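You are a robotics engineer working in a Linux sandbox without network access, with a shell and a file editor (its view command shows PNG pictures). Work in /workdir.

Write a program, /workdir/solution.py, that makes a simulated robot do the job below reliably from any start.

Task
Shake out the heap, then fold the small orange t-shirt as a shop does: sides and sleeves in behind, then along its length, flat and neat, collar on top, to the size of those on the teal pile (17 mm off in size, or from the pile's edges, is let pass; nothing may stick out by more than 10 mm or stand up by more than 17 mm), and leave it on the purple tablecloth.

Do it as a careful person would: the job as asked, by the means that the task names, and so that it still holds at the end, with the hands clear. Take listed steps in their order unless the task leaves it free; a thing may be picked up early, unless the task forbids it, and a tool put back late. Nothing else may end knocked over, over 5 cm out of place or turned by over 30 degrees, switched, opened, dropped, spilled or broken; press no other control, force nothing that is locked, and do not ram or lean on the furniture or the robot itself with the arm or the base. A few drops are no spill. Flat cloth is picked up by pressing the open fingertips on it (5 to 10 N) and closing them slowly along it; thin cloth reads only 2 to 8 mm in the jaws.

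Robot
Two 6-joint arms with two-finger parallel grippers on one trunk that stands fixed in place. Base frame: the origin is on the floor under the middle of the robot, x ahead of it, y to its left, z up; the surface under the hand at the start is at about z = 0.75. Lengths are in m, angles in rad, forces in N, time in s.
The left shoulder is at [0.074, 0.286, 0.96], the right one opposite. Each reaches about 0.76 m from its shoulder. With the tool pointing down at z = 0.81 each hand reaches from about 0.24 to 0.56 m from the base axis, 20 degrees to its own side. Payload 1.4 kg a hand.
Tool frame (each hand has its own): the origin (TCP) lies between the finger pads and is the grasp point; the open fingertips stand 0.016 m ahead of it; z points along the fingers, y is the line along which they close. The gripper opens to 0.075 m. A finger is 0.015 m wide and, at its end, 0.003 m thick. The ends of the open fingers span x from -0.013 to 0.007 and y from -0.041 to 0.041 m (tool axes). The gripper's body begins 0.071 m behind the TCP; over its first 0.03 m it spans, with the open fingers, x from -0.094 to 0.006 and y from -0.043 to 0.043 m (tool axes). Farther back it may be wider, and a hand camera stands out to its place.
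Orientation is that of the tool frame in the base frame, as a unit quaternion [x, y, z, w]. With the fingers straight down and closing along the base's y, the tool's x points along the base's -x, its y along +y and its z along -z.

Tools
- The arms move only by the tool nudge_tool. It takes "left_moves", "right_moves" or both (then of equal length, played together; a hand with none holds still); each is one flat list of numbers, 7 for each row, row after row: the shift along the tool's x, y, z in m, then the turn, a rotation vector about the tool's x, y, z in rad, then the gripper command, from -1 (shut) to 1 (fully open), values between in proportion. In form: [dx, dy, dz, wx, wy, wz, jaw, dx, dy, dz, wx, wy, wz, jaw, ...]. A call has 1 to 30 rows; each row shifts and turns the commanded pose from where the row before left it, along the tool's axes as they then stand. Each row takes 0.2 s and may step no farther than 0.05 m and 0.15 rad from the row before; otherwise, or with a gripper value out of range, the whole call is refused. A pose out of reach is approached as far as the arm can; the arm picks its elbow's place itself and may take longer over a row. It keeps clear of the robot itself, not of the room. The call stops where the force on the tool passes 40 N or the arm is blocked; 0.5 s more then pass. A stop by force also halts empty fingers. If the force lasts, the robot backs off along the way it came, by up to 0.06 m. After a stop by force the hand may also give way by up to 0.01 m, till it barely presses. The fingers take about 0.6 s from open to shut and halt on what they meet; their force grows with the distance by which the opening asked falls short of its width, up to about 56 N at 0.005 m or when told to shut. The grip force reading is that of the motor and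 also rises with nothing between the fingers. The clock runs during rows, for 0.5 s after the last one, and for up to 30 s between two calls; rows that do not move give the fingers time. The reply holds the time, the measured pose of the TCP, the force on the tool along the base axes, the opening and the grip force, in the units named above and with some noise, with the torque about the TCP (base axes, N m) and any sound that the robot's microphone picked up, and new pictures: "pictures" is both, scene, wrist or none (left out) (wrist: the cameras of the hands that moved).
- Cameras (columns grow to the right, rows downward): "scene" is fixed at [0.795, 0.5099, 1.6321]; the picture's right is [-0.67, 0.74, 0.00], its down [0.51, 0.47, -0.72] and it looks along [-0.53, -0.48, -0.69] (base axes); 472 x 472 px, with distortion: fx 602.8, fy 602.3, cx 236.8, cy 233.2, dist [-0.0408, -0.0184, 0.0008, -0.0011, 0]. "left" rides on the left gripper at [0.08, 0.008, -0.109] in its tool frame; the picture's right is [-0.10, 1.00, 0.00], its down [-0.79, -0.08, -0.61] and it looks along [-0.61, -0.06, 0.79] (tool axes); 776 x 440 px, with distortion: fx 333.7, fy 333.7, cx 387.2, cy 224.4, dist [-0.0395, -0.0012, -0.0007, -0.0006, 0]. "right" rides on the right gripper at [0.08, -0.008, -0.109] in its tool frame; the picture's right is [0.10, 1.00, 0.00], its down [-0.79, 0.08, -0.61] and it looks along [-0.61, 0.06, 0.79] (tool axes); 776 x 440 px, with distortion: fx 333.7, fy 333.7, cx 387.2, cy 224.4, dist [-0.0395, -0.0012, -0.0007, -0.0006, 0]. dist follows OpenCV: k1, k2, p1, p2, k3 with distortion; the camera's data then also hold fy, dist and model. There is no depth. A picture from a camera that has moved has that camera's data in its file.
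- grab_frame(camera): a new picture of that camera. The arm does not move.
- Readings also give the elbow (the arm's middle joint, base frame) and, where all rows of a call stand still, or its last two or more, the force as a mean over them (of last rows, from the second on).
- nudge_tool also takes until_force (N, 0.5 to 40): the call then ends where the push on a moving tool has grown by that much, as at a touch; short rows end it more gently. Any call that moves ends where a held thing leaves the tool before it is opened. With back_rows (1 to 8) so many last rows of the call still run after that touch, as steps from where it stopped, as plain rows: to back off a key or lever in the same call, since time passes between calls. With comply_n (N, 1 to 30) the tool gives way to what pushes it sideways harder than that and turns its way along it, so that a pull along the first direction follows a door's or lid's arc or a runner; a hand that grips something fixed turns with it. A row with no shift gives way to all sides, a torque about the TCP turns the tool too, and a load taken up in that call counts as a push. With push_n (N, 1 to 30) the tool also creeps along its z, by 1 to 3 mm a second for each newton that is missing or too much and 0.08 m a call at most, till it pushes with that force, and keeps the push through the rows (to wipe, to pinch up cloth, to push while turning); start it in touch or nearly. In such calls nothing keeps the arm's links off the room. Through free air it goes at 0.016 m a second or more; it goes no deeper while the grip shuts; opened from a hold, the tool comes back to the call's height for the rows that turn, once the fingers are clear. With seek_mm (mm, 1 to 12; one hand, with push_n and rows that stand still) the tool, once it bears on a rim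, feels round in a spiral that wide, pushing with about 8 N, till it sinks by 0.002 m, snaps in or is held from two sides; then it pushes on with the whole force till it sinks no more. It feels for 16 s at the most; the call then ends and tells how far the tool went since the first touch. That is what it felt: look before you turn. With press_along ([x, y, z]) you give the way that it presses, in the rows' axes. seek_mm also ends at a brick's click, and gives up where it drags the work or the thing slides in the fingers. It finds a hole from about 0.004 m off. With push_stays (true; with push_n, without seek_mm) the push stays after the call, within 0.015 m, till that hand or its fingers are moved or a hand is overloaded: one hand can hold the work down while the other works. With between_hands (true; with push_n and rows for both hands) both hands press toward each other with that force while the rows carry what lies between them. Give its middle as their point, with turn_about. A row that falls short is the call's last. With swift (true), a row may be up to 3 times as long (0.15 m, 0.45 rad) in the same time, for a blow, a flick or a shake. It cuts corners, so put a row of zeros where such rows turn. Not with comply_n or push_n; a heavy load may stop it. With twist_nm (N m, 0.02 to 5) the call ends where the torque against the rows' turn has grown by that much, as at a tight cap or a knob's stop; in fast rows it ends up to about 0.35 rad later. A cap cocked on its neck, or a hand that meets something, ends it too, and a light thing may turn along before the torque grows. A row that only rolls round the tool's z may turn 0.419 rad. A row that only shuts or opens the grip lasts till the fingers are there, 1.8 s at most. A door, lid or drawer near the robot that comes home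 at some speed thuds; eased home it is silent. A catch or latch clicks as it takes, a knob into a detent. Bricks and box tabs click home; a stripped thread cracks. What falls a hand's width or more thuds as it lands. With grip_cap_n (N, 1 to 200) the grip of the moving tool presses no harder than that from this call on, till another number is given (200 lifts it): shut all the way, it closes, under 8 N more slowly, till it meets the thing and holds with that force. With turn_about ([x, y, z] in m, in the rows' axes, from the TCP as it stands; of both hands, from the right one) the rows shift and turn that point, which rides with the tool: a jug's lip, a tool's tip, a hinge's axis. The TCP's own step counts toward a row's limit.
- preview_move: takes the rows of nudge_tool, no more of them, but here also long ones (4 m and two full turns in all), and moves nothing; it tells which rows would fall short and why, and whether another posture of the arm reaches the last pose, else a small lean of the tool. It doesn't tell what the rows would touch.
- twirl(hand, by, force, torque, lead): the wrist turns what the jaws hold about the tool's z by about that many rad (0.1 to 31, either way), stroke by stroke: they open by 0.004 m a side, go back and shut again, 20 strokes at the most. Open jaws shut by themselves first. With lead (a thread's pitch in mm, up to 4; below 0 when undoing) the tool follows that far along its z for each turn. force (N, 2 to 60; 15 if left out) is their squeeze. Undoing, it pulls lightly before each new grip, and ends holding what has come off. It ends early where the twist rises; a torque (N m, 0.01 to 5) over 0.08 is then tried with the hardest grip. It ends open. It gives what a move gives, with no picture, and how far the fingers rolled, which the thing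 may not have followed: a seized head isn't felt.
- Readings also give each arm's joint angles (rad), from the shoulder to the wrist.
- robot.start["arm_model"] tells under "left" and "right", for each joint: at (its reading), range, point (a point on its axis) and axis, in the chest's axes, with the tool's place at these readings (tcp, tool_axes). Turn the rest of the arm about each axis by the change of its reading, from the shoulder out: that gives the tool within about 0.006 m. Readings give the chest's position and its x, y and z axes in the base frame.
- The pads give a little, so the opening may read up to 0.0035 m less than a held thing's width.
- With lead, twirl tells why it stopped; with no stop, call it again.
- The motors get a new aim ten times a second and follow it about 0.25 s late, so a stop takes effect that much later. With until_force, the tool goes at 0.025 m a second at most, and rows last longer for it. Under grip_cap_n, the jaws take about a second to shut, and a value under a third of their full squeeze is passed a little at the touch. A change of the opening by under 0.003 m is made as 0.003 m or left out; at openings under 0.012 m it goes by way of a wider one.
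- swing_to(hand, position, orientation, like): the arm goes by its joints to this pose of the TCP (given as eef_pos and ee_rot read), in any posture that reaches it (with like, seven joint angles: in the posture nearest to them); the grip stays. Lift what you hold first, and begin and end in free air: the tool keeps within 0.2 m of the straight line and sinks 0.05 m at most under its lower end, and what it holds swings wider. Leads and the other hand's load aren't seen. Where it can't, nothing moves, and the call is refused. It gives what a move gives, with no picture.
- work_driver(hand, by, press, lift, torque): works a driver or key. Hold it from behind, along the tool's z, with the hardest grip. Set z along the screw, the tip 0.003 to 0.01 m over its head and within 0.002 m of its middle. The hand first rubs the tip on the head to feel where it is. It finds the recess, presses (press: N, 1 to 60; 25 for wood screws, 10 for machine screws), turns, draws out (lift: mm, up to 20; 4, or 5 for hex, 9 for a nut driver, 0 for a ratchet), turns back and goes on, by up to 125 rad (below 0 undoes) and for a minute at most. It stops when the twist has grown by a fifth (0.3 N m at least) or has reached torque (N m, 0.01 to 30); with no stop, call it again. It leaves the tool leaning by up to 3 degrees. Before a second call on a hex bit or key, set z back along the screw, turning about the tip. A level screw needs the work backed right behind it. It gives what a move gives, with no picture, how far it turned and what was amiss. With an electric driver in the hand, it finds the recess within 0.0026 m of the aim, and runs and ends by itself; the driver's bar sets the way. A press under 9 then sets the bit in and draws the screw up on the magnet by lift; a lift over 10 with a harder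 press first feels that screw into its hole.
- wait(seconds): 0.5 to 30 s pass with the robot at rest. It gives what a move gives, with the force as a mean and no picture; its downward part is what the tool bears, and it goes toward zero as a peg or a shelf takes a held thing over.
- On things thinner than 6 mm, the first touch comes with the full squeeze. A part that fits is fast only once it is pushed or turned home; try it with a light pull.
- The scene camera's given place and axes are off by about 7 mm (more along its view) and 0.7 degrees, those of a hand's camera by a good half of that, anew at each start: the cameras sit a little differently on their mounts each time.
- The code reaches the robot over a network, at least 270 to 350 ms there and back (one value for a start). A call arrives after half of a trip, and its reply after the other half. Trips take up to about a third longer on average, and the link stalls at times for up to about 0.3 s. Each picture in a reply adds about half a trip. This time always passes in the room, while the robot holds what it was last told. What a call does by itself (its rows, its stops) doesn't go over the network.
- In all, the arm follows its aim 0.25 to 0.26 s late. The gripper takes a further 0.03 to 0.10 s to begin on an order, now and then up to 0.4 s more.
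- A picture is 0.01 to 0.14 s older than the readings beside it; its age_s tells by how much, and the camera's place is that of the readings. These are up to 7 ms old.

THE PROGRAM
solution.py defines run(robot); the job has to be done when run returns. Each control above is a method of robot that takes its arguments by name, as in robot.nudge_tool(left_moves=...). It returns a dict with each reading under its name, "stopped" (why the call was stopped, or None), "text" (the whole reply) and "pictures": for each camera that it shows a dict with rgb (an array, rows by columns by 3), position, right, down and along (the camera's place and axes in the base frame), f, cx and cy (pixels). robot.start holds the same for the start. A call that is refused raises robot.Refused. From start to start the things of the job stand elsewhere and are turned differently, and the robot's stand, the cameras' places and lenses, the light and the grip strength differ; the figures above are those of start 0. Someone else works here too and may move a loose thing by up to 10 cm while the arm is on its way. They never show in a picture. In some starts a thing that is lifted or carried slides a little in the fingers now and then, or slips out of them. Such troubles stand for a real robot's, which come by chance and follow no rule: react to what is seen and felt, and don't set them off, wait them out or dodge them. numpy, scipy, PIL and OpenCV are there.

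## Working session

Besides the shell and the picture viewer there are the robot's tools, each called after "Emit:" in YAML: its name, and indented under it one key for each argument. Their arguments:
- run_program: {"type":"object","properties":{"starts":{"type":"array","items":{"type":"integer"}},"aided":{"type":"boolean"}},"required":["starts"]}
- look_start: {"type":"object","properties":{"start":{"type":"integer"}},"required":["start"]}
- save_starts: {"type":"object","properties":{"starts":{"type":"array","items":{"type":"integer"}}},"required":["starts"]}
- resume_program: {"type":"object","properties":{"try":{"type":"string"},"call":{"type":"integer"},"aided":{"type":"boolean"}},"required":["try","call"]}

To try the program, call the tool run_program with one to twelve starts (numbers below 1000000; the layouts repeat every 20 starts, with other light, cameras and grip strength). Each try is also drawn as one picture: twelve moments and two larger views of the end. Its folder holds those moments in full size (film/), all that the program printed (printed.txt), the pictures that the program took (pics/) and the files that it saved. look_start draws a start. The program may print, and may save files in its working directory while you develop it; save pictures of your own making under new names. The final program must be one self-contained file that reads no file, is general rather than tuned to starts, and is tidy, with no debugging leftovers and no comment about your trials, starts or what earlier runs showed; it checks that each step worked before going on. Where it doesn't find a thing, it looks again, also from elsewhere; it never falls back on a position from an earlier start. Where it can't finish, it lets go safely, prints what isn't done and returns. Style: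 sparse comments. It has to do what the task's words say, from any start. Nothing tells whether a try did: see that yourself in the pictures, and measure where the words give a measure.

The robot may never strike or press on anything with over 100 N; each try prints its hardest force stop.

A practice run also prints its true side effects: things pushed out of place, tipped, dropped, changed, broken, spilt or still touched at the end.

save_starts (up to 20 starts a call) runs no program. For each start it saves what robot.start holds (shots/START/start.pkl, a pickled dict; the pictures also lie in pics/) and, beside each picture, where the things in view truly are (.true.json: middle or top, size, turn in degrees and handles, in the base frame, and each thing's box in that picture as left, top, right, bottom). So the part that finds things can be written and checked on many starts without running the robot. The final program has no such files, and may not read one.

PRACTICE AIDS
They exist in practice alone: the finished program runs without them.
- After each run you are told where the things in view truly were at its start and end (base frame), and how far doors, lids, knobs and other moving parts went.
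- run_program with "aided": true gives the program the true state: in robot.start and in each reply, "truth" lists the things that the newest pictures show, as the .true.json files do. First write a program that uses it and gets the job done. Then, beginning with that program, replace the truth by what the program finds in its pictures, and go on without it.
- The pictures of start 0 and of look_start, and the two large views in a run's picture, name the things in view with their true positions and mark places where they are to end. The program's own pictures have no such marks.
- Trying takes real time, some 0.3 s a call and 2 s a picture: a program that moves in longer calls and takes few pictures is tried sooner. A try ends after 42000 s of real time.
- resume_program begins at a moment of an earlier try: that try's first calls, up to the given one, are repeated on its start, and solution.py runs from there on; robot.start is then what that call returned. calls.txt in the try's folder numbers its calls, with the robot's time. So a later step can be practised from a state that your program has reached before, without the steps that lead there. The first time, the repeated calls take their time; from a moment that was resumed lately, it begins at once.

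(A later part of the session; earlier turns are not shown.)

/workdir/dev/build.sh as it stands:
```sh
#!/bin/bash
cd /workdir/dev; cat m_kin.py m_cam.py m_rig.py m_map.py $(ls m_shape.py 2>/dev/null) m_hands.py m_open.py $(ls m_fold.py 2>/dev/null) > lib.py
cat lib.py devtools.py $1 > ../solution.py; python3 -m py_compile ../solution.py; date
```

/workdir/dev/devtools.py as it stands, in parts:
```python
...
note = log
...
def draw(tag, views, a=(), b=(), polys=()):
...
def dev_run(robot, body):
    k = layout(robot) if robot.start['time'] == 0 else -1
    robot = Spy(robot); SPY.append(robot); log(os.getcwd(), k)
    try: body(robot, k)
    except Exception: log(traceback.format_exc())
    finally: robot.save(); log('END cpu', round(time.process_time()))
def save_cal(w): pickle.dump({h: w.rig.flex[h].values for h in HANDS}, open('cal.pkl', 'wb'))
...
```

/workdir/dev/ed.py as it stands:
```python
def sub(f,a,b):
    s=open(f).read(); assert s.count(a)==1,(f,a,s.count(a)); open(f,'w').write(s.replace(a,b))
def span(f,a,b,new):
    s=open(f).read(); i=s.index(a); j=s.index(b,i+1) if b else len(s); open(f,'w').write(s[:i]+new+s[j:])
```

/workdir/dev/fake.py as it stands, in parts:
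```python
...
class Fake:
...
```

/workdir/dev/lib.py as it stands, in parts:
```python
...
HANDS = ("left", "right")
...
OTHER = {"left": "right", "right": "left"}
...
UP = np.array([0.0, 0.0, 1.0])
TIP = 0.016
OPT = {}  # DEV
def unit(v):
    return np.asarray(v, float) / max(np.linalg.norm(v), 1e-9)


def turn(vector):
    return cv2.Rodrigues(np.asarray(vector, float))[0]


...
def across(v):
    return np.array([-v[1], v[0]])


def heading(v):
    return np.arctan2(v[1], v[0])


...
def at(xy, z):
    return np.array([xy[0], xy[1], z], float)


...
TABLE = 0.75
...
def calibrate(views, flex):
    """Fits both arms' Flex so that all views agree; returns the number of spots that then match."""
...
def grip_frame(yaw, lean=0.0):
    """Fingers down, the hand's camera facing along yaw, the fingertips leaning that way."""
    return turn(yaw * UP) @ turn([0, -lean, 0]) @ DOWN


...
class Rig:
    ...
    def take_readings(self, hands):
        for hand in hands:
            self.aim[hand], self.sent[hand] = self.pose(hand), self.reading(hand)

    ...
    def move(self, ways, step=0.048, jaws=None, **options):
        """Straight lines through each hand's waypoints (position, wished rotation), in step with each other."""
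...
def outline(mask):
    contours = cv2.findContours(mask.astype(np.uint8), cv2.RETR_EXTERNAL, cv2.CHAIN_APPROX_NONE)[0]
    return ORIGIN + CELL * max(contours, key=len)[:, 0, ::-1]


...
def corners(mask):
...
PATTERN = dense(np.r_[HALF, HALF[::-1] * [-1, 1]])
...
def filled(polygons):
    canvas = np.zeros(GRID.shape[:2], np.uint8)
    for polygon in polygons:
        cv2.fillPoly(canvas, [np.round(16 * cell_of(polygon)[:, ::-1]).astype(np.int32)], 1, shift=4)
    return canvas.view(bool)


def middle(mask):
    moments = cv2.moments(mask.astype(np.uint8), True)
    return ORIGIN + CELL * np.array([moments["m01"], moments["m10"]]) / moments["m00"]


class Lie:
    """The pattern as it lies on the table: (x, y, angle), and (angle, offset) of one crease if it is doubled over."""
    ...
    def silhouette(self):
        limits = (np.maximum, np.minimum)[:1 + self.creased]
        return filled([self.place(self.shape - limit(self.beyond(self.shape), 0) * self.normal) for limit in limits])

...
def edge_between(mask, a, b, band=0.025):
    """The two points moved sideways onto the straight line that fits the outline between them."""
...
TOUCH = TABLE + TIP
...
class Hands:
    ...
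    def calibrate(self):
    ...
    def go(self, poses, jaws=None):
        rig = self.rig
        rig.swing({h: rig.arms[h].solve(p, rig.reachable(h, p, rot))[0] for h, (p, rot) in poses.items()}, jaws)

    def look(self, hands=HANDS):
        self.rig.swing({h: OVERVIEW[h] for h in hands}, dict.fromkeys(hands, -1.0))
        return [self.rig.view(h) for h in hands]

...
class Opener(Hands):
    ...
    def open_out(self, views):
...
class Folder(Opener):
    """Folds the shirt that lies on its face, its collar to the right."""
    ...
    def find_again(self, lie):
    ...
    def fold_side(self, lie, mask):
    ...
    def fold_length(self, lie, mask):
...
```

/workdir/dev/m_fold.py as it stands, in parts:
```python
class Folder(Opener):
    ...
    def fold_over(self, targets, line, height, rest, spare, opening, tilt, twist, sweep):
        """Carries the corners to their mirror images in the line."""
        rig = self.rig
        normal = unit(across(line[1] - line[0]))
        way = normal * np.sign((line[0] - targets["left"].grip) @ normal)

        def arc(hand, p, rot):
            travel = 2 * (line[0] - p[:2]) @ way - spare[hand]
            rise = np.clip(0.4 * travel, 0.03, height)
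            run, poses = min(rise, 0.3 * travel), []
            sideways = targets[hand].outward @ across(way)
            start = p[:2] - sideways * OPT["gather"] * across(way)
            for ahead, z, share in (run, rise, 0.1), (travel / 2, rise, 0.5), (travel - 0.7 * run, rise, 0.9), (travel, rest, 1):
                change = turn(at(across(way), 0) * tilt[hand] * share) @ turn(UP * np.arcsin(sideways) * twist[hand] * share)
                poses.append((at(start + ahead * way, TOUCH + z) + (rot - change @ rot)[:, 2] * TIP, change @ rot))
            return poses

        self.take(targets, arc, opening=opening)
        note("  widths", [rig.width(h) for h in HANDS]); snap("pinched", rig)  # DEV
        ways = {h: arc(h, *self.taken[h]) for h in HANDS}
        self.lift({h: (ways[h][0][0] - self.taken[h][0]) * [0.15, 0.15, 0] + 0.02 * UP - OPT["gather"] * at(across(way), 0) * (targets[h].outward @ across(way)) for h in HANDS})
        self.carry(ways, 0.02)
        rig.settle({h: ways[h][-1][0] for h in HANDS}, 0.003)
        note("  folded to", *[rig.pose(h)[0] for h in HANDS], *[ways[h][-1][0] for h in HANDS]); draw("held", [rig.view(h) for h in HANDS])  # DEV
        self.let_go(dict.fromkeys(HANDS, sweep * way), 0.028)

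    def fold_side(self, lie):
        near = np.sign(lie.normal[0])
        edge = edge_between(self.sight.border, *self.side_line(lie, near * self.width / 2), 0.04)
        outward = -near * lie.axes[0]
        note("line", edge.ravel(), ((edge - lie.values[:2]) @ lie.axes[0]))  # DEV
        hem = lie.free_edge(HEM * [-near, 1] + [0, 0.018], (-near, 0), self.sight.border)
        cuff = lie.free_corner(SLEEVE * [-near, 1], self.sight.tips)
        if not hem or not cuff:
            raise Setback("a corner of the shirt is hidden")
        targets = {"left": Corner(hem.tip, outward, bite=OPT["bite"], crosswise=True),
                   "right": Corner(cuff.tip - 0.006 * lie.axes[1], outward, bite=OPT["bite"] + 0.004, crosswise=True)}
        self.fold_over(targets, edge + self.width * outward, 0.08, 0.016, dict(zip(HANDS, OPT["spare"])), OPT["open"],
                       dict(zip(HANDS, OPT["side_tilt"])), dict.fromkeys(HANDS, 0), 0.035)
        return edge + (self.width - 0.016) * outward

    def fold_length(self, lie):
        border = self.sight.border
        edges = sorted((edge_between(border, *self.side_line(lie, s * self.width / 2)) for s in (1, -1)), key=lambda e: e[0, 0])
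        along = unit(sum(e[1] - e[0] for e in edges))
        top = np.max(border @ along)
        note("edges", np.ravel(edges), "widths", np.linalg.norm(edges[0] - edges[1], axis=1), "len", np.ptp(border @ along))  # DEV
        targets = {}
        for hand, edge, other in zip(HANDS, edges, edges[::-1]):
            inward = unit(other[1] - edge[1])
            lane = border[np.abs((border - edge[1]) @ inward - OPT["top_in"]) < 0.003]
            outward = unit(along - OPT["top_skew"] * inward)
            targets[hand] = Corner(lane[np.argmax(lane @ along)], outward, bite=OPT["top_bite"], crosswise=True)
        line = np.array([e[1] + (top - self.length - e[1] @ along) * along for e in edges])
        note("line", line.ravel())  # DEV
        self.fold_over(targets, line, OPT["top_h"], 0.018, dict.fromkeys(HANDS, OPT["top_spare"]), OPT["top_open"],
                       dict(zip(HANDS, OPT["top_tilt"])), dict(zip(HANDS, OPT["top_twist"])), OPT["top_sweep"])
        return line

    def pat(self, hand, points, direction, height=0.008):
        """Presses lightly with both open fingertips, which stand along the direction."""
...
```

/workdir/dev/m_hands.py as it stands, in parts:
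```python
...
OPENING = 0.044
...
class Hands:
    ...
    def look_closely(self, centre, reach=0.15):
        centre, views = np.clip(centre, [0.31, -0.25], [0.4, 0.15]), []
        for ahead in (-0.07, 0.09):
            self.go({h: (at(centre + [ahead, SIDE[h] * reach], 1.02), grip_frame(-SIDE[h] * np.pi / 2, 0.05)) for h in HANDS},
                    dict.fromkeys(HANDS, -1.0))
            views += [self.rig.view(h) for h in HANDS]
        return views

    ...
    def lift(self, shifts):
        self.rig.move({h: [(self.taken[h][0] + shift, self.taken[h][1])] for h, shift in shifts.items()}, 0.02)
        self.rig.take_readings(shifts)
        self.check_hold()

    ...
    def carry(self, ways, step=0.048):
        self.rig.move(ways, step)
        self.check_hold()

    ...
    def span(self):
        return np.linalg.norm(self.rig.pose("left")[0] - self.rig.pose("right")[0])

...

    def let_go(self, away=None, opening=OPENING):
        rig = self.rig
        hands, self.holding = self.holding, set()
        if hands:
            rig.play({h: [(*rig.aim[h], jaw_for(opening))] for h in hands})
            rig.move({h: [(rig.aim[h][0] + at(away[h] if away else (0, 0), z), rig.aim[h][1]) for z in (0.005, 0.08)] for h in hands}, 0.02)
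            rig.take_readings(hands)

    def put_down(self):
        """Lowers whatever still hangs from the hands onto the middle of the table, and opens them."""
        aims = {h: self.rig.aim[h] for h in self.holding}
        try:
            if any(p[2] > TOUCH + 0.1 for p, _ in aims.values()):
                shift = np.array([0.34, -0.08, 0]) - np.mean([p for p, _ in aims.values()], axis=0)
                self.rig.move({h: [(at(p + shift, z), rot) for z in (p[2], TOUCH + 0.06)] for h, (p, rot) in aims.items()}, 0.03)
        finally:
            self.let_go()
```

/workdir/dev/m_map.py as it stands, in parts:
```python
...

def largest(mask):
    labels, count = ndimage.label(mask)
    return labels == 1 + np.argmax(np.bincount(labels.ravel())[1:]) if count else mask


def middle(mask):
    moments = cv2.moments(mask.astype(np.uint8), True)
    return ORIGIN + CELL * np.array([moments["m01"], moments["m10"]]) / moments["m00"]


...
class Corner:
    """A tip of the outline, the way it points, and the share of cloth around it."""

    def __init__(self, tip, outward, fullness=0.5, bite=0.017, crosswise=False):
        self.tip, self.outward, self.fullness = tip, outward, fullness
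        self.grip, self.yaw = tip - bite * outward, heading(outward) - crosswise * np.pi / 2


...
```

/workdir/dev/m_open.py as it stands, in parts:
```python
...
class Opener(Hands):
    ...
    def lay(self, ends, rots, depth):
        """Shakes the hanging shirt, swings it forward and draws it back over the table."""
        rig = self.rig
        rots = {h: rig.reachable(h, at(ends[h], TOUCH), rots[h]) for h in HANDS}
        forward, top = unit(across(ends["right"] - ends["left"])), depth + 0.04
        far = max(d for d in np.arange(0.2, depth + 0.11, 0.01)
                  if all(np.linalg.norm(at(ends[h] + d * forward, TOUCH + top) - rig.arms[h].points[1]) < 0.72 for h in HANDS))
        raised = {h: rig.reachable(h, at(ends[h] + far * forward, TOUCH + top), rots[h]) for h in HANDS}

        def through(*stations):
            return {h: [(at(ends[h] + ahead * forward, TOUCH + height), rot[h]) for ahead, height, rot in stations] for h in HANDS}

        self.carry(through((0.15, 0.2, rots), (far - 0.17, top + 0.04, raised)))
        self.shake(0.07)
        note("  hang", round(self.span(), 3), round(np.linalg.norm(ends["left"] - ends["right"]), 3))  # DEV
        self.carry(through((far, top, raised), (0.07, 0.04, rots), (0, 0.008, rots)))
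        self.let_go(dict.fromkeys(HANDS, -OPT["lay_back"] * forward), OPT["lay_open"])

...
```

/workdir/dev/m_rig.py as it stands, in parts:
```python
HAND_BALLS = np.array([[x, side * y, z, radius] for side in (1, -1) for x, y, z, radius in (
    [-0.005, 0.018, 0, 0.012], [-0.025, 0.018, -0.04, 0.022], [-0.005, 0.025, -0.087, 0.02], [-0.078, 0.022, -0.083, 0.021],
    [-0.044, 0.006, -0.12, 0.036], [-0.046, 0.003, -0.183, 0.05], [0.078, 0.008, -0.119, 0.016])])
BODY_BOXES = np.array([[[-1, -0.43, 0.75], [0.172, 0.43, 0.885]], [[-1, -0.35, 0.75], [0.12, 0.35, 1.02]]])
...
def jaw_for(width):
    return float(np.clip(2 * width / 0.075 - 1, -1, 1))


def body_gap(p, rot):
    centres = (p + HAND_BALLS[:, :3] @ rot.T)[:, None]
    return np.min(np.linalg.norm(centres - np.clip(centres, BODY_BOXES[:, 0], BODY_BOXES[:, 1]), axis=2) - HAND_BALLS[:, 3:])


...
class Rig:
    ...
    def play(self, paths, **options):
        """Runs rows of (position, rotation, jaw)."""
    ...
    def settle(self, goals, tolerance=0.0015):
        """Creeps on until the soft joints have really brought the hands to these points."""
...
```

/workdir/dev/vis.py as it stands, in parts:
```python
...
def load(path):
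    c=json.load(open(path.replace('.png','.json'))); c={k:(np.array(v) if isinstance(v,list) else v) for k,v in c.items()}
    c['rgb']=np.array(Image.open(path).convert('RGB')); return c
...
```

```bash
cd /workdir/dev; cat > e8.py <<'E'
def options(k):
    i=[4,6,8,10,11,3,5,7,9,13,14,2].index(k)
    st,sp=[((0,0.9),(0.008,0.008)),((0,0),(0.008,0.026)),((0.3,0.9),(0.002,0.008))][i%3]
    sk,tw=[(0.5,(1,1)),(1.0,(0,0)),(1.0,(1,1)),(1.0,(2,1.5))][i//3]
    OPT.update(rounds=9, taut=0.012, tilt=i%2, lay_back=[0,0.01][i//2%2], lay_open=[0.044,0.022][i//2%2],
      open=0.028, bite=0.010, side_tilt=st, spare=sp, pat=i%2, gather=0.012,
      top_in=0.010, top_skew=sk, top_twist=tw, top_bite=0.013, top_open=0.036, top_h=[0.06,0.045,0.09][(i+i//3)%3], top_spare=0.04, top_tilt=([0.7,0][i%2],0), top_sweep=0.04)
def state(w,tag,centre):
    v=w.look_closely(centre); draw(tag,v); t=SPY[0].shirt; note(tag,t['top_z'],t['neck'],t['corners']); return v
def body(robot,k):
    options(k); note(OPT)
    w=Folder(robot); v=w.calibrate(); save_cal(w)
    lie=w.open_out(v)
    a,b=w.fold_side(lie); d=unit(b-a)
    if OPT['pat']:
        w.look(); note('unpatted',SPY[0].shirt['top_z'])
        w.pat('right',[a+s*d for s in (0.13,0.17,0.28,0.32)],d)
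    lie=w.find_again(lie); note('strip',SPY[0].shirt['top_z'])
    a,b=w.fold_length(lie); d=unit(b-a); c=(a+b)/2+0.115*across(d)
    w.look(); w.sight=Sight(state(w,'folded',c))
    a,b=edge_between(w.sight.border,a,b,0.04); note('crease',a,b)
    for inside in (0.025,0.012):
        w.look(['left'])
        w.pat('right',[(a+b)/2+inside*across(d)+s*d for s in (-0.013,0.013,-0.04,0.04)],d)
        w.look(['right']); state(w,'patted',c)
    if SPY[0].shirt['neck'][2]>0.768:
        w.look(['right']); rot=grip_frame(heading(-across(d)))
        w.go({'left':(at(c+0.02*across(d),TOUCH+0.06),rot)},{'left':1.0}); w.rig.take_readings(['left'])
        w.rig.move({'left':[(at(c+s*across(d),TOUCH+z),rot) for s,z in ((0.02,0.016),(0.13,0.012),(0.13,0.08))]},0.012)
        state(w,'brushed',c)
    w.look()
def run(robot): dev_run(robot,body)
E
cat > t1.py <<'E'
from fake import *
from lib import *
import time,sys,os
np.set_printoptions(suppress=True,precision=3)
src=open(os.environ.get('E','e8.py')).read(); draw=lambda *a,**k:None; note=lib.note=print; lib.snap=save_cal=draw
class S: shirt=dict(lies_open=0,neck=[0,0,1],top_z=0,corners=0)
SPY=lib.SPY=[S]; exec(src); options(int(sys.argv[1])); OPT.update(eval('dict(%s)'%sys.argv[2])); options=draw
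lib.calibrate=lambda *a:0; lib.local_shift=lambda *a:(np.zeros(2),1)
tri=lambda *p:filled([np.array(p)])
clip=lambda a,b:np.c_[np.clip(PATTERN[:,0],a,b),PATTERN[:,1]]
L=Lie(PATTERN,[0.322,-0.235,np.pi-0.03,0,0.093]).silhouette()
M=[tri([0.33,0.24],[0.3,0.08],[0.44,0.1]),tri([0.3,-0.2],[0.4,-0.2],[0.38,0.12]),Lie(PATTERN,[0.14,-0.215,np.pi/2+0.08,np.pi/2,-0.115]).silhouette(),np.load('diag.npy'),L,L,
 Lie(clip(-0.093,0.093),[0.322,-0.235,np.pi-0.03]).silhouette()]+[tri([0.23,-0.015],[0.42,-0.02],[0.425,0.2],[0.235,0.205])]*9
lib.survey=lambda *a:np.zeros((2,400,540),bool)
class Sight:
    def __init__(s,views):
        s.views=views; s.mask=M.pop(0); s.tips,s.middle,s.border=corners(s.mask),middle(s.mask),outline(s.mask); s.room=np.ones(s.mask.shape); s.printed=False
lib.Sight=Sight
Folder.stretch=lambda s:0.47
body(Fake(verbose=len(sys.argv)>3),0)
print(time.process_time())
E
./build.sh e8.py; python3 t1.py 4 "" | tail -42 | cut -c1-150; for k in 6 10 11 5 7 13 14; do echo == $k; python3 t1.py $k "" v | sed -n '/^edges/,/^folded/p' | grep -v "widths\|^line" | sed -n '3,4p;8,13p' | cut -c1-170; done
```

```text
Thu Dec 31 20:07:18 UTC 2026
span 0.47
  hang 0.47 0.47
look 1.0 creased True print False open 0 [ 0.14  -0.215  1.651  1.571 -0.115]
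  hover left [ 0.535 -0.039] [0. 0.] 1 yaw 10 out 50 lean 38
  hover right [ 0.281 -0.439] [0. 0.] 1 yaw -116 out -116 lean 0
span 0.47
  hang 0.47 0.47
look 0.941 creased True print False open 0 [ 0.08  -0.396  2.499  0.824 -0.212]
  hover left [0.231 0.02 ] [0. 0.] 1 yaw -73 out 107 lean -10
  hover right [ 0.529 -0.167] [0. 0.] 1 yaw -32 out -32 lean 10
lengthwise [ 0.145 -0.043  0.155 -0.42 ] 0.355 0.352
  hang 0.355 0.355
look 0.998 creased True print False open 0 [ 0.322 -0.235  3.112  0.003  0.092]
  hover left [0.436 0.165] [0. 0.] 1 yaw 88 out 88 lean 0
  hover right [ 0.429 -0.197] [0. 0.] 1 yaw -92 out -92 lean 0
lengthwise [-0.105 -0.024 -0.102 -0.42 ] 0.374 0.362
  hang 0.374 0.374
look 0.998 creased True print False open 0 [ 0.322 -0.235  3.112  0.003  0.092]
line [ 0.242  0.188  0.23  -0.202] [0.093 0.093]
  hover left [0.48  0.162] [0. 0.] 1 yaw -92 out -2 lean 0
  hover right [ 0.562 -0.132] [0. 0.] 1 yaw -92 out -2 lean -20
  widths [0.002, 0.002]
  folded to [0.388 0.165 0.782] [ 0.277 -0.123  0.776] [0.388 0.165 0.782] [ 0.277 -0.123  0.776]
20 l[0.26 0.14 1.02] z[-0. -0. -1.] x[-0.  1. -0.] r[ 0.26 -0.2   1.02] z[ 0.  0. -1.] x[ 0. -1. -0.] gap 0.12 cam 0.20 right MOUNT
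again 0.985 [ 0.322 -0.235  3.111]
strip 0
edges [ 0.242  0.188  0.23  -0.202  0.428  0.182  0.416 -0.208] widths [0.186 0.186] len 0.4296851954992547
line [ 0.236 -0.012  0.422 -0.017]
30 l[ 0.25 -0.21  0.85] z[-0.1 -0.4 -0.9] x[ 0.1  0.9 -0.5] r[ 0.4  -0.21  0.85] z[ 0. -0. -1.] x[-0.6 -0.8  0. ] gap 0.01 cam 0.16
  hover left [ 0.246 -0.209] [0. 0.] 1 yaw -98 out -118 lean 27
  hover right [ 0.399 -0.212] [0. 0.] 1 yaw 55 out -65 lean 0
  widths [0.002, 0.002]
20 l[0.26 0.15 0.78] z[ 0.1 -0.9 -0.4] x[-0.3  0.4 -0.9] r[0.4  0.14 0.78] z[ 0.2  0.2 -1. ] x[-0.9 -0.4 -0.3] gap 0.04 cam -0.00
  folded to [0.259 0.151 0.776] [0.404 0.139 0.784] [0.259 0.151 0.776] [0.404 0.139 0.784]
1 l[0.26 0.15 0.78] z[ 0.1 -0.9 -0.4] x[-0.3  0.4 -0.9] r[0.4  0.14 0.78] z[ 0.2  0.2 -1. ] x[-0.9 -0.4 -0.3] gap 0.07 cam -0.00
6 l[0.26 0.19 0.86] z[ 0.1 -0.9 -0.4] x[-0.3  0.4 -0.9] r[0.4  0.18 0.86] z[ 0.3  0.4 -0.9] x[-0.8 -0.4 -0.5] gap 0.07 cam 0.00
folded 0 [0, 0, 1] 0
crease [ 0.236 -0.014] [ 0.421 -0.02 ]
patted 0 [0, 0, 1] 0
patted 0 [0, 0, 1] 0
brushed 0 [0, 0, 1] 0
9.272094966
== 6
  hover left [ 0.246 -0.209] [0. 0.] 1 yaw 52 out -118 lean -20
  hover right [ 0.399 -0.212] [0. 0.] 1 yaw 45 out -65 lean -10
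2 l[ 0.25 -0.2   0.79] z[-0.2 -0.3 -0.9] x[-0.6 -0.7  0.3] r[ 0.39 -0.21  0.79] z[-0.1 -0.1 -1. ] x[-0.7 -0.7  0.2] gap 0.02 cam 0.16
19 l[0.26 0.14 0.78] z[-0.1 -0.3 -0.9] x[-0.2 -0.9  0.3] r[0.4  0.14 0.78] z[ 0.1  0.3 -0.9] x[-0.9 -0.3 -0.2] gap 0.02 cam 0.12
  folded to [0.26  0.145 0.784] [0.404 0.137 0.784] [0.26  0.145 0.784] [0.404 0.137 0.784]
1 l[0.26 0.14 0.78] z[-0.1 -0.3 -0.9] x[-0.2 -0.9  0.3] r[0.4  0.14 0.78] z[ 0.1  0.3 -0.9] x[-0.9 -0.3 -0.2] gap 0.04 cam 0.12
6 l[0.26 0.18 0.86] z[-0.1 -0.3 -0.9] x[-0.2 -0.9  0.3] r[0.41 0.18 0.86] z[ 0.2  0.5 -0.9] x[-0.9 -0.3 -0.4] gap 0.04 cam 0.11
24 l[0.43 0.22 1.3 ] z[ 0.5 -0.7 -0.4] x[-0.1 -0.5  0.8] r[ 0.35 -0.36  1.11] z[ 0.6  0.6 -0.6] x[0.6 0.2 0.8] gap 0.06 cam 0.20
== 10
  hover left [ 0.249 -0.211] [0. 0.] 1 yaw -77 out -137 lean 38
  hover right [ 0.395 -0.215] [0. 0.] 1 yaw 43 out -47 lean -10
2 l[ 0.26 -0.2   0.79] z[ 0.1 -0.6 -0.8] x[-0.2  0.8 -0.6] r[ 0.39 -0.21  0.79] z[-0.1 -0.1 -1. ] x[-0.7 -0.7  0.2] gap 0.03 cam 0.07
20 l[0.27 0.15 0.78] z[ 0.1 -0.6 -0.8] x[-0.2  0.8 -0.6] r[0.4  0.14 0.78] z[ 0.2  0.3 -0.9] x[-0.7 -0.6 -0.3] gap 0.03 cam 0.07
  folded to [0.269 0.146 0.784] [0.397 0.141 0.784] [0.269 0.146 0.784] [0.397 0.141 0.784]
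1 l[0.27 0.15 0.78] z[ 0.1 -0.6 -0.8] x[-0.2  0.8 -0.6] r[0.4  0.14 0.78] z[ 0.2  0.3 -0.9] x[-0.7 -0.6 -0.3] gap 0.04 cam 0.07
6 l[0.27 0.19 0.86] z[ 0.1 -0.6 -0.8] x[-0.2  0.8 -0.6] r[0.4  0.18 0.86] z[ 0.3  0.4 -0.9] x[-0.6 -0.6 -0.5] gap 0.03 cam 0.07
29 l[0.43 0.22 1.3 ] z[ 0.5 -0.7 -0.4] x[-0.1 -0.5  0.8] r[ 0.35 -0.36  1.11] z[ 0.6  0.6 -0.6] x[0.6 0.2 0.8] gap 0.05 cam 0.16
== 11
  hover right [ 0.395 -0.215] [0. 0.] 1 yaw 53 out -47 lean 10
4 l[ 0.25 -0.21  0.77] z[ 0.1 -0.5 -0.8] x[-0.2  0.8 -0.5] r[ 0.4  -0.21  0.77] z[ 0.1  0.1 -1. ] x[-0.6 -0.8 -0.2] gap 0.05 cam 0.07
22 l[0.27 0.15 0.78] z[ 0.1 -0.9 -0.3] x[-0.2  0.3 -0.9] r[0.4  0.14 0.78] z[ 0.2  0.3 -0.9] x[-0.6 -0.8 -0.3] gap 0.04 cam -0.02
  folded to [0.269 0.153 0.775] [0.397 0.141 0.784] [0.269 0.153 0.775] [0.397 0.141 0.784]
1 l[0.27 0.15 0.78] z[ 0.1 -0.9 -0.3] x[-0.2  0.3 -0.9] r[0.4  0.14 0.78] z[ 0.2  0.3 -0.9] x[-0.6 -0.8 -0.3] gap 0.06 cam -0.02
6 l[0.27 0.19 0.86] z[ 0.1 -0.9 -0.3] x[-0.2  0.3 -0.9] r[0.4  0.18 0.86] z[ 0.3  0.4 -0.9] x[-0.5 -0.7 -0.5] gap 0.06 cam -0.01
30 l[0.43 0.22 1.3 ] z[ 0.5 -0.7 -0.4] x[-0.1 -0.5  0.8] r[ 0.35 -0.36  1.11] z[ 0.6  0.6 -0.6] x[0.6 0.2 0.8] gap 0.08 cam 0.07
30 l[0.27 0.23 1.04] z[ 0.1 -0.2 -1. ] x[-0.5  0.8 -0.2] r[ 0.28 -0.09  1.02] z[-0.   0.2 -1. ] x[-0.6 -0.8 -0.1] gap 0.16 cam 0.37
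== 5
  hover right [ 0.395 -0.215] [0. 0.] 1 yaw 53 out -47 lean 0
4 l[ 0.25 -0.21  0.77] z[-0.2 -0.4 -0.9] x[ 0.4  0.8 -0.5] r[ 0.4  -0.21  0.77] z[ 0. -0. -1.] x[-0.6 -0.8  0. ] gap 0.03 cam 0.08
22 l[0.26 0.15 0.78] z[ 0.1 -0.9 -0.4] x[-0.3  0.4 -0.9] r[0.4  0.14 0.78] z[ 0.2  0.2 -1. ] x[-1.  -0.1 -0.2] gap 0.02 cam -0.00
  folded to [0.263 0.154 0.776] [0.397 0.141 0.784] [0.263 0.154 0.776] [0.397 0.141 0.784]
1 l[0.26 0.15 0.78] z[ 0.1 -0.9 -0.4] x[-0.3  0.4 -0.9] r[0.4  0.14 0.78] z[ 0.2  0.2 -1. ] x[-1.  -0.1 -0.2] gap 0.06 cam -0.00
6 l[0.26 0.19 0.86] z[ 0.1 -0.9 -0.4] x[-0.3  0.4 -0.9] r[0.4  0.18 0.86] z[ 0.3  0.4 -0.9] x[-0.9 -0.1 -0.3] gap 0.06 cam 0.00
23 l[0.43 0.22 1.3 ] z[ 0.5 -0.7 -0.4] x[-0.1 -0.5  0.8] r[ 0.35 -0.36  1.11] z[ 0.6  0.6 -0.6] x[0.6 0.2 0.8] gap 0.09 cam 0.10
30 l[0.27 0.23 1.04] z[ 0.1 -0.2 -1. ] x[-0.5  0.8 -0.2] r[ 0.28 -0.09  1.02] z[-0.   0.2 -1. ] x[-0.6 -0.8 -0.1] gap 0.16 cam 0.37
== 7
  hover left [ 0.249 -0.211] [0. 0.] 1 yaw -117 out -137 lean 38
  hover right [ 0.395 -0.215] [0. 0.] 1 yaw 63 out -47 lean -10
2 l[ 0.26 -0.2   0.79] z[-0.3 -0.5 -0.8] x[ 0.4  0.7 -0.6] r[ 0.39 -0.21  0.79] z[-0.1 -0.2 -1. ] x[-0.4 -0.9  0.2] gap 0.02 cam 0.07
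20 l[0.26 0.15 0.78] z[ 0.2 -0.6 -0.8] x[-0.2  0.7 -0.6] r[0.4  0.14 0.78] z[ 0.1  0.3 -0.9] x[-0.9 -0.3 -0.2] gap 0.02 cam 0.07
  folded to [0.261 0.146 0.784] [0.399 0.14  0.784] [0.261 0.146 0.784] [0.399 0.14  0.784]
1 l[0.26 0.15 0.78] z[ 0.2 -0.6 -0.8] x[-0.2  0.7 -0.6] r[0.4  0.14 0.78] z[ 0.1  0.3 -0.9] x[-0.9 -0.3 -0.2] gap 0.03 cam 0.07
6 l[0.26 0.19 0.86] z[ 0.2 -0.6 -0.8] x[-0.2  0.7 -0.6] r[0.4  0.18 0.86] z[ 0.2  0.5 -0.9] x[-0.9 -0.3 -0.4] gap 0.03 cam 0.07
24 l[0.43 0.22 1.3 ] z[ 0.5 -0.7 -0.4] x[-0.1 -0.5  0.8] r[ 0.35 -0.36  1.11] z[ 0.6  0.6 -0.6] x[0.6 0.2 0.8] gap 0.06 cam 0.16
== 13
== 14Traceback (most recent call last):
  File "/workdir/dev/t1.py", line 20, in <module>
    body(Fake(verbose=len(sys.argv)>3),0)
    ~~~~^^^^^^^^^^^^^^^^^^^^^^^^^^^^^^^^^
  File "<string>", line 19, in body
  File "/workdir/dev/lib.py", line 1052, in fold_length
    self.fold_over(targets, line, OPT["top_h"], 0.018, dict.fromkeys(HANDS, OPT["top_spare"]), OPT["top_open"],
    ~~~~~~~~~~~~~~^^^^^^^^^^^^^^^^^^^^^^^^^^^^^^^^^^^^^^^^^^^^^^^^^^^^^^^^^^^^^^^^^^^^^^^^^^^^^^^^^^^^^^^^^^^^^
                   dict(zip(HANDS, OPT["top_tilt"])), dict(zip(HANDS, OPT["top_twist"])), OPT["top_sweep"])
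                   ^^^^^^^^^^^^^^^^^^^^^^^^^^^^^^^^^^^^^^^^^^^^^^^^^^^^^^^^^^^^^^^^^^^^^^^^^^^^^^^^^^^^^^^^
  File "/workdir/dev/lib.py", line 1014, in fold_over
    self.take(targets, arc, opening=opening)
    ~~~~~~~~~^^^^^^^^^^^^^^^^^^^^^^^^^^^^^^^
  File "/workdir/dev/lib.py", line 748, in take
    raise Setback("the shirt is out of reach")
lib.Setback: the shirt is out of reach
Traceback (most recent call last):
  File "/workdir/dev/t1.py", line 20, in <module>
    body(Fake(verbose=len(sys.argv)>3),0)
    ~~~~^^^^^^^^^^^^^^^^^^^^^^^^^^^^^^^^^
  File "<string>", line 19, in body
  File "/workdir/dev/lib.py", line 1052, in fold_length
    self.fold_over(targets, line, OPT["top_h"], 0.018, dict.fromkeys(HANDS, OPT["top_spare"]), OPT["top_open"],
    ~~~~~~~~~~~~~~^^^^^^^^^^^^^^^^^^^^^^^^^^^^^^^^^^^^^^^^^^^^^^^^^^^^^^^^^^^^^^^^^^^^^^^^^^^^^^^^^^^^^^^^^^^^^
  File "/workdir/dev/lib.py", line 1014, in fold_over
    self.take(targets, arc, opening=opening)
    ~~~~~~~~~^^^^^^^^^^^^^^^^^^^^^^^^^^^^^^^
  File "/workdir/dev/lib.py", line 748, in take
    raise Setback("the shirt is out of reach")
lib.Setback: the shirt is out of reach
```

```bash
cd /workdir/dev; python3 - <<'E'
from ed import *
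sub('m_rig.py','''    return np.min(np.linalg.norm(centres - np.clip(centres, BODY_BOXES[:, 0], BODY_BOXES[:, 1]), axis=2) - HAND_BALLS[:, 3:])
''','''    gaps = np.linalg.norm(centres - np.clip(centres, BODY_BOXES[:, 0], BODY_BOXES[:, 1]), axis=2) - HAND_BALLS[:, 3:]
    heights = centres[:, 0, 2] - HAND_BALLS[:, 3] - TABLE
    return min(gaps.min(), heights[HAND_BALLS[:, 2] < -0.05].min() - 0.02)
''')
sub('m_rig.py','''def body_gap(p, rot):
''','''def body_gap(p, rot):
    """The hand's distance from the trunk, or that of its body and camera from things on the table."""
''')
span('m_map.py','def largest(','def middle(','')
sub('m_map.py','bite=0.017, crosswise=False','bite=0.017, skew=0.0')
sub('m_map.py','- crosswise * np.pi / 2','+ skew')
span('m_fold.py','            sideways = targets','            return poses','''            sideways = np.sign((targets[OTHER[hand]].grip - p[:2]) @ across(way)) * across(way)
            start = p[:2] + 0.3 * opening * abs(rot[:2, 1] @ sideways) * sideways
            for ahead, z, share in ((0.008, 0.02, 0), (run, rise, 0.1), (travel / 2, rise, 0.5),
                                    (travel - 0.7 * run, rise, 0.9), (travel, rest, 1)):
                change = turn(at(across(way), 0) * tilt[hand] * share) @ turn(UP * twist[hand] * share)
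                poses.append((at(start + ahead * way, TOUCH + z) + (rot - change @ rot)[:, 2] * TIP, change @ rot))
''')
span('m_fold.py','        self.lift({h: (ways','        rig.settle','''        self.lift({h: ways[h][0][0] - self.taken[h][0] for h in HANDS})
        self.carry({h: ways[h][1:] for h in HANDS}, 0.02)
''')
sub('m_fold.py','bite=OPT["bite"], crosswise=True','bite=OPT["bite"], skew=-np.pi / 2')
sub('m_fold.py','+ 0.004, crosswise=True','+ 0.004, skew=-np.pi / 2')
span('m_fold.py','            outward = unit(along','        line = np.array','''            targets[hand] = Corner(lane[np.argmax(lane @ along)], along, bite=OPT["top_bite"][hand == "right"], skew=OPT["top_skew"][hand == "right"])
''')
sub('m_hands.py','(-0.07, 0.09)','(-0.04, 0.09)')
span('e8.py','    sk,tw=','def state','''    sk,tw=[((0.2,1.05),(0,0)),((0.2,2.45),(0,0)),((0.2,2.45),(0.3,-0.6)),((0.2,2.1),(0,0))][i//3]
    OPT.update(rounds=9, taut=0.012, tilt=i%2, lay_back=[0,0.01][i//2%2], lay_open=[0.044,0.022][i//2%2],
      open=0.028, bite=0.010, side_tilt=st, spare=sp, pat=i%2,
      top_in=0.015, top_skew=sk, top_twist=tw, top_bite=(0.013,0.012), top_open=0.03, top_h=[0.06,0.045,0.09][(i+i//3)%3], top_spare=0.04, top_tilt=([0.3,0][i%2],0), top_sweep=0.04)
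''')
E
./build.sh e8.py;  for k in 4 6 10 11 5 7 13 14; do echo == $k; python3 t1.py $k "" v > /tmp/o.txt; grep "MOUNT\|REACH" /tmp/o.txt; cat /tmp/o.txt | sed -n '/^edges/,/^folded/p' | grep -v "widths\|^line\|^edges\|folded" | awk '/hover/{print;next} /^(19|2[0-9]) .*0\.78\]/{print;next} {printf "%s ",$(NF-2)}' | cut -c1-170; echo; done
```

```text
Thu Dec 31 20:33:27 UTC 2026
== 4
20 l[0.29 0.14 1.02] z[-0. -0. -1.] x[-0.  1. -0.] r[ 0.29 -0.2   1.02] z[ 0.  0. -1.] x[ 0. -1. -0.] gap 0.12 cam 0.20 right MOUNT
0.04 0.04   hover left [ 0.244 -0.209] [0. 0.] 1 yaw -80 out -92 lean 27
  hover right [ 0.398 -0.216] [0. 0.] 1 yaw -52 out -92 lean -20
0.04 0.06 0.06 0.05 20 l[0.26 0.15 0.78] z[ 0.1 -0.7 -0.7] x[-0.2  0.7 -0.7] r[0.4  0.14 0.78] z[-0.2  0.3 -0.9] x[-0.6  0.7  0.4] gap 0.04 cam 0.05
0.04 0.03 0.05 0.17 0.10 0.10 

== 6
0.05 0.05   hover left [ 0.244 -0.209] [0. 0.] 1 yaw -80 out -92 lean 20
  hover right [ 0.398 -0.216] [0. 0.] 1 yaw -52 out -92 lean 0
0.05 0.05 0.05 0.04 20 l[0.26 0.14 0.78] z[ 0.1 -0.3 -0.9] x[-0.2  0.9 -0.3] r[0.4  0.14 0.78] z[ 0.1  0.1 -1. ] x[-0.6  0.8  0. ] gap 0.03 cam 0.11
0.03 0.01 0.01 0.51 0.17 0.10 0.10 

== 10
0.04 0.04   hover left [ 0.244 -0.209] [0. 0.] 1 yaw -80 out -92 lean 38
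  hover right [ 0.398 -0.216] [0. 0.] 1 yaw 39 out -92 lean -10
0.04 0.05 0.05 0.04 19 l[0.26 0.14 0.78] z[ 0.1 -0.6 -0.8] x[-0.1  0.8 -0.6] r[0.4  0.14 0.78] z[ 0.2  0.3 -0.9] x[-0.7 -0.6 -0.3] gap 0.03 cam 0.07
0.04 0.04 0.06 0.17 0.10 0.10 

== 11
0.02 0.03   hover left [ 0.244 -0.209] [0. 0.] 1 yaw -80 out -92 lean 33
  hover right [ 0.398 -0.216] [0. 0.] 1 yaw 59 out -92 lean 10
0.05 0.06 0.06 0.04 22 l[0.26 0.15 0.78] z[ 0.1 -0.7 -0.7] x[-0.2  0.6 -0.7] r[0.4  0.14 0.78] z[ 0.2  0.3 -0.9] x[-0.5 -0.8 -0.3] gap 0.04 cam 0.04
0.04 0.04 0.06 0.17 0.10 0.10 

== 5
20 l[0.29 0.14 1.02] z[-0. -0. -1.] x[-0.  1. -0.] r[ 0.29 -0.2   1.02] z[ 0.  0. -1.] x[ 0. -1. -0.] gap 0.12 cam 0.20 right MOUNT
0.04 0.04   hover left [ 0.244 -0.209] [0. 0.] 1 yaw -90 out -92 lean 38
  hover right [ 0.398 -0.216] [0. 0.] 1 yaw 59 out -92 lean 0
0.05 0.07 0.07 0.05 22 l[0.26 0.15 0.78] z[ 0.1 -0.7 -0.7] x[-0.3  0.6 -0.7] r[0.4  0.14 0.78] z[ 0.2  0.2 -1. ] x[-0.9 -0.4 -0.3] gap 0.04 cam 0.04
0.04 0.04 0.06 0.17 0.10 0.10 

== 7
0.04 0.04   hover left [ 0.244 -0.209] [0. 0.] 1 yaw -90 out -92 lean 38
  hover right [ 0.398 -0.216] [0. 0.] 1 yaw 69 out -92 lean 0
0.05 0.06 0.06 0.04 21 l[0.26 0.14 0.78] z[ 0.2 -0.6 -0.8] x[-0.2  0.8 -0.6] r[0.4  0.14 0.78] z[ 0.2  0.3 -0.9] x[-0.8 -0.5 -0.3] gap 0.03 cam 0.07
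0.04 0.04 0.06 0.17 0.10 0.10 

== 13
0.04 0.04   hover left [ 0.244 -0.209] [0. 0.] 1 yaw -80 out -92 lean 38
  hover right [ 0.398 -0.216] [0. 0.] 1 yaw 39 out -92 lean -10
0.04 0.05 0.05 0.04 20 l[0.26 0.14 0.78] z[ 0.1 -0.6 -0.8] x[-0.1  0.8 -0.6] r[0.4  0.14 0.78] z[ 0.2  0.3 -0.9] x[-0.7 -0.6 -0.3] gap 0.03 cam 0.07
0.04 0.05 0.06 0.17 0.10 0.10 

== 14
0.02   hover left [ 0.244 -0.209] [0. 0.] 1 yaw -80 out -92 lean 33
  hover right [ 0.398 -0.216] [0. 0.] 1 yaw 49 out -92 lean 10
0.05 0.05 0.05 0.04 19 l[0.26 0.15 0.78] z[ 0.1 -0.7 -0.7] x[-0.2  0.6 -0.7] r[0.4  0.14 0.78] z[ 0.2  0.3 -0.9] x[-0.6 -0.7 -0.3] gap 0.04 cam 0.04
0.04 0.04 0.06 0.17 0.10 0.10 
```

```bash
cd /workdir/dev; python3 - <<'E'
from ed import *
span('m_hands.py','    def let_go(','    def put_down','''    def let_go(self, ways=None, opening=OPENING):
        rig = self.rig
        hands, self.holding = self.holding, set()
        if hands:
            rig.play({h: [(*rig.aim[h], jaw_for(opening))] for h in hands})
            rig.move(ways or {h: [(rig.aim[h][0] + 0.08 * UP, rig.aim[h][1])] for h in hands}, 0.02)
            rig.take_readings(hands)

''')
sub('m_open.py','''self.let_go(dict.fromkeys(HANDS, -OPT["lay_back"] * forward), OPT["lay_open"])''','''self.let_go(through((-OPT["lay_back"], 0.013, rots), (-OPT["lay_back"], 0.088, rots)), OPT["lay_open"])''')
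sub('m_fold.py','''(travel, rest, 1)):''','''(travel, rest, 1),
                                    (travel + sweep, rest + 0.003, 1), (travel + sweep, rest + 0.08, 0.3)):''')
sub('m_fold.py','ways[h][1:]','ways[h][1:-2]')
sub('m_fold.py','rig.settle({h: ways[h][-1][0]','rig.settle({h: ways[h][-3][0]')
sub('m_fold.py','*[ways[h][-1][0]','*[ways[h][-3][0]')
sub('m_fold.py','dict.fromkeys(HANDS, sweep * way), 0.028','{h: ways[h][-2:] for h in HANDS}, 0.028')
E
./build.sh e8.py;  for k in 4 6 8 10 11 3 5 7 9 13 14 2; do echo == $k; python3 t1.py $k "" | grep " gap \|^[0-9.]*$" | cut -c1-170; done
```

```text
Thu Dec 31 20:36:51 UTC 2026
== 4
17.909130239
== 6
17.001013245
== 8
18.545218483
== 10
19.813182943
== 11
17.07908634
== 3
18.257436311
== 5
17.331020489
== 7
15.736397965
== 9
20.004880787
== 13
19.118410862
== 14
15.673335196
== 2
18.01224247
```

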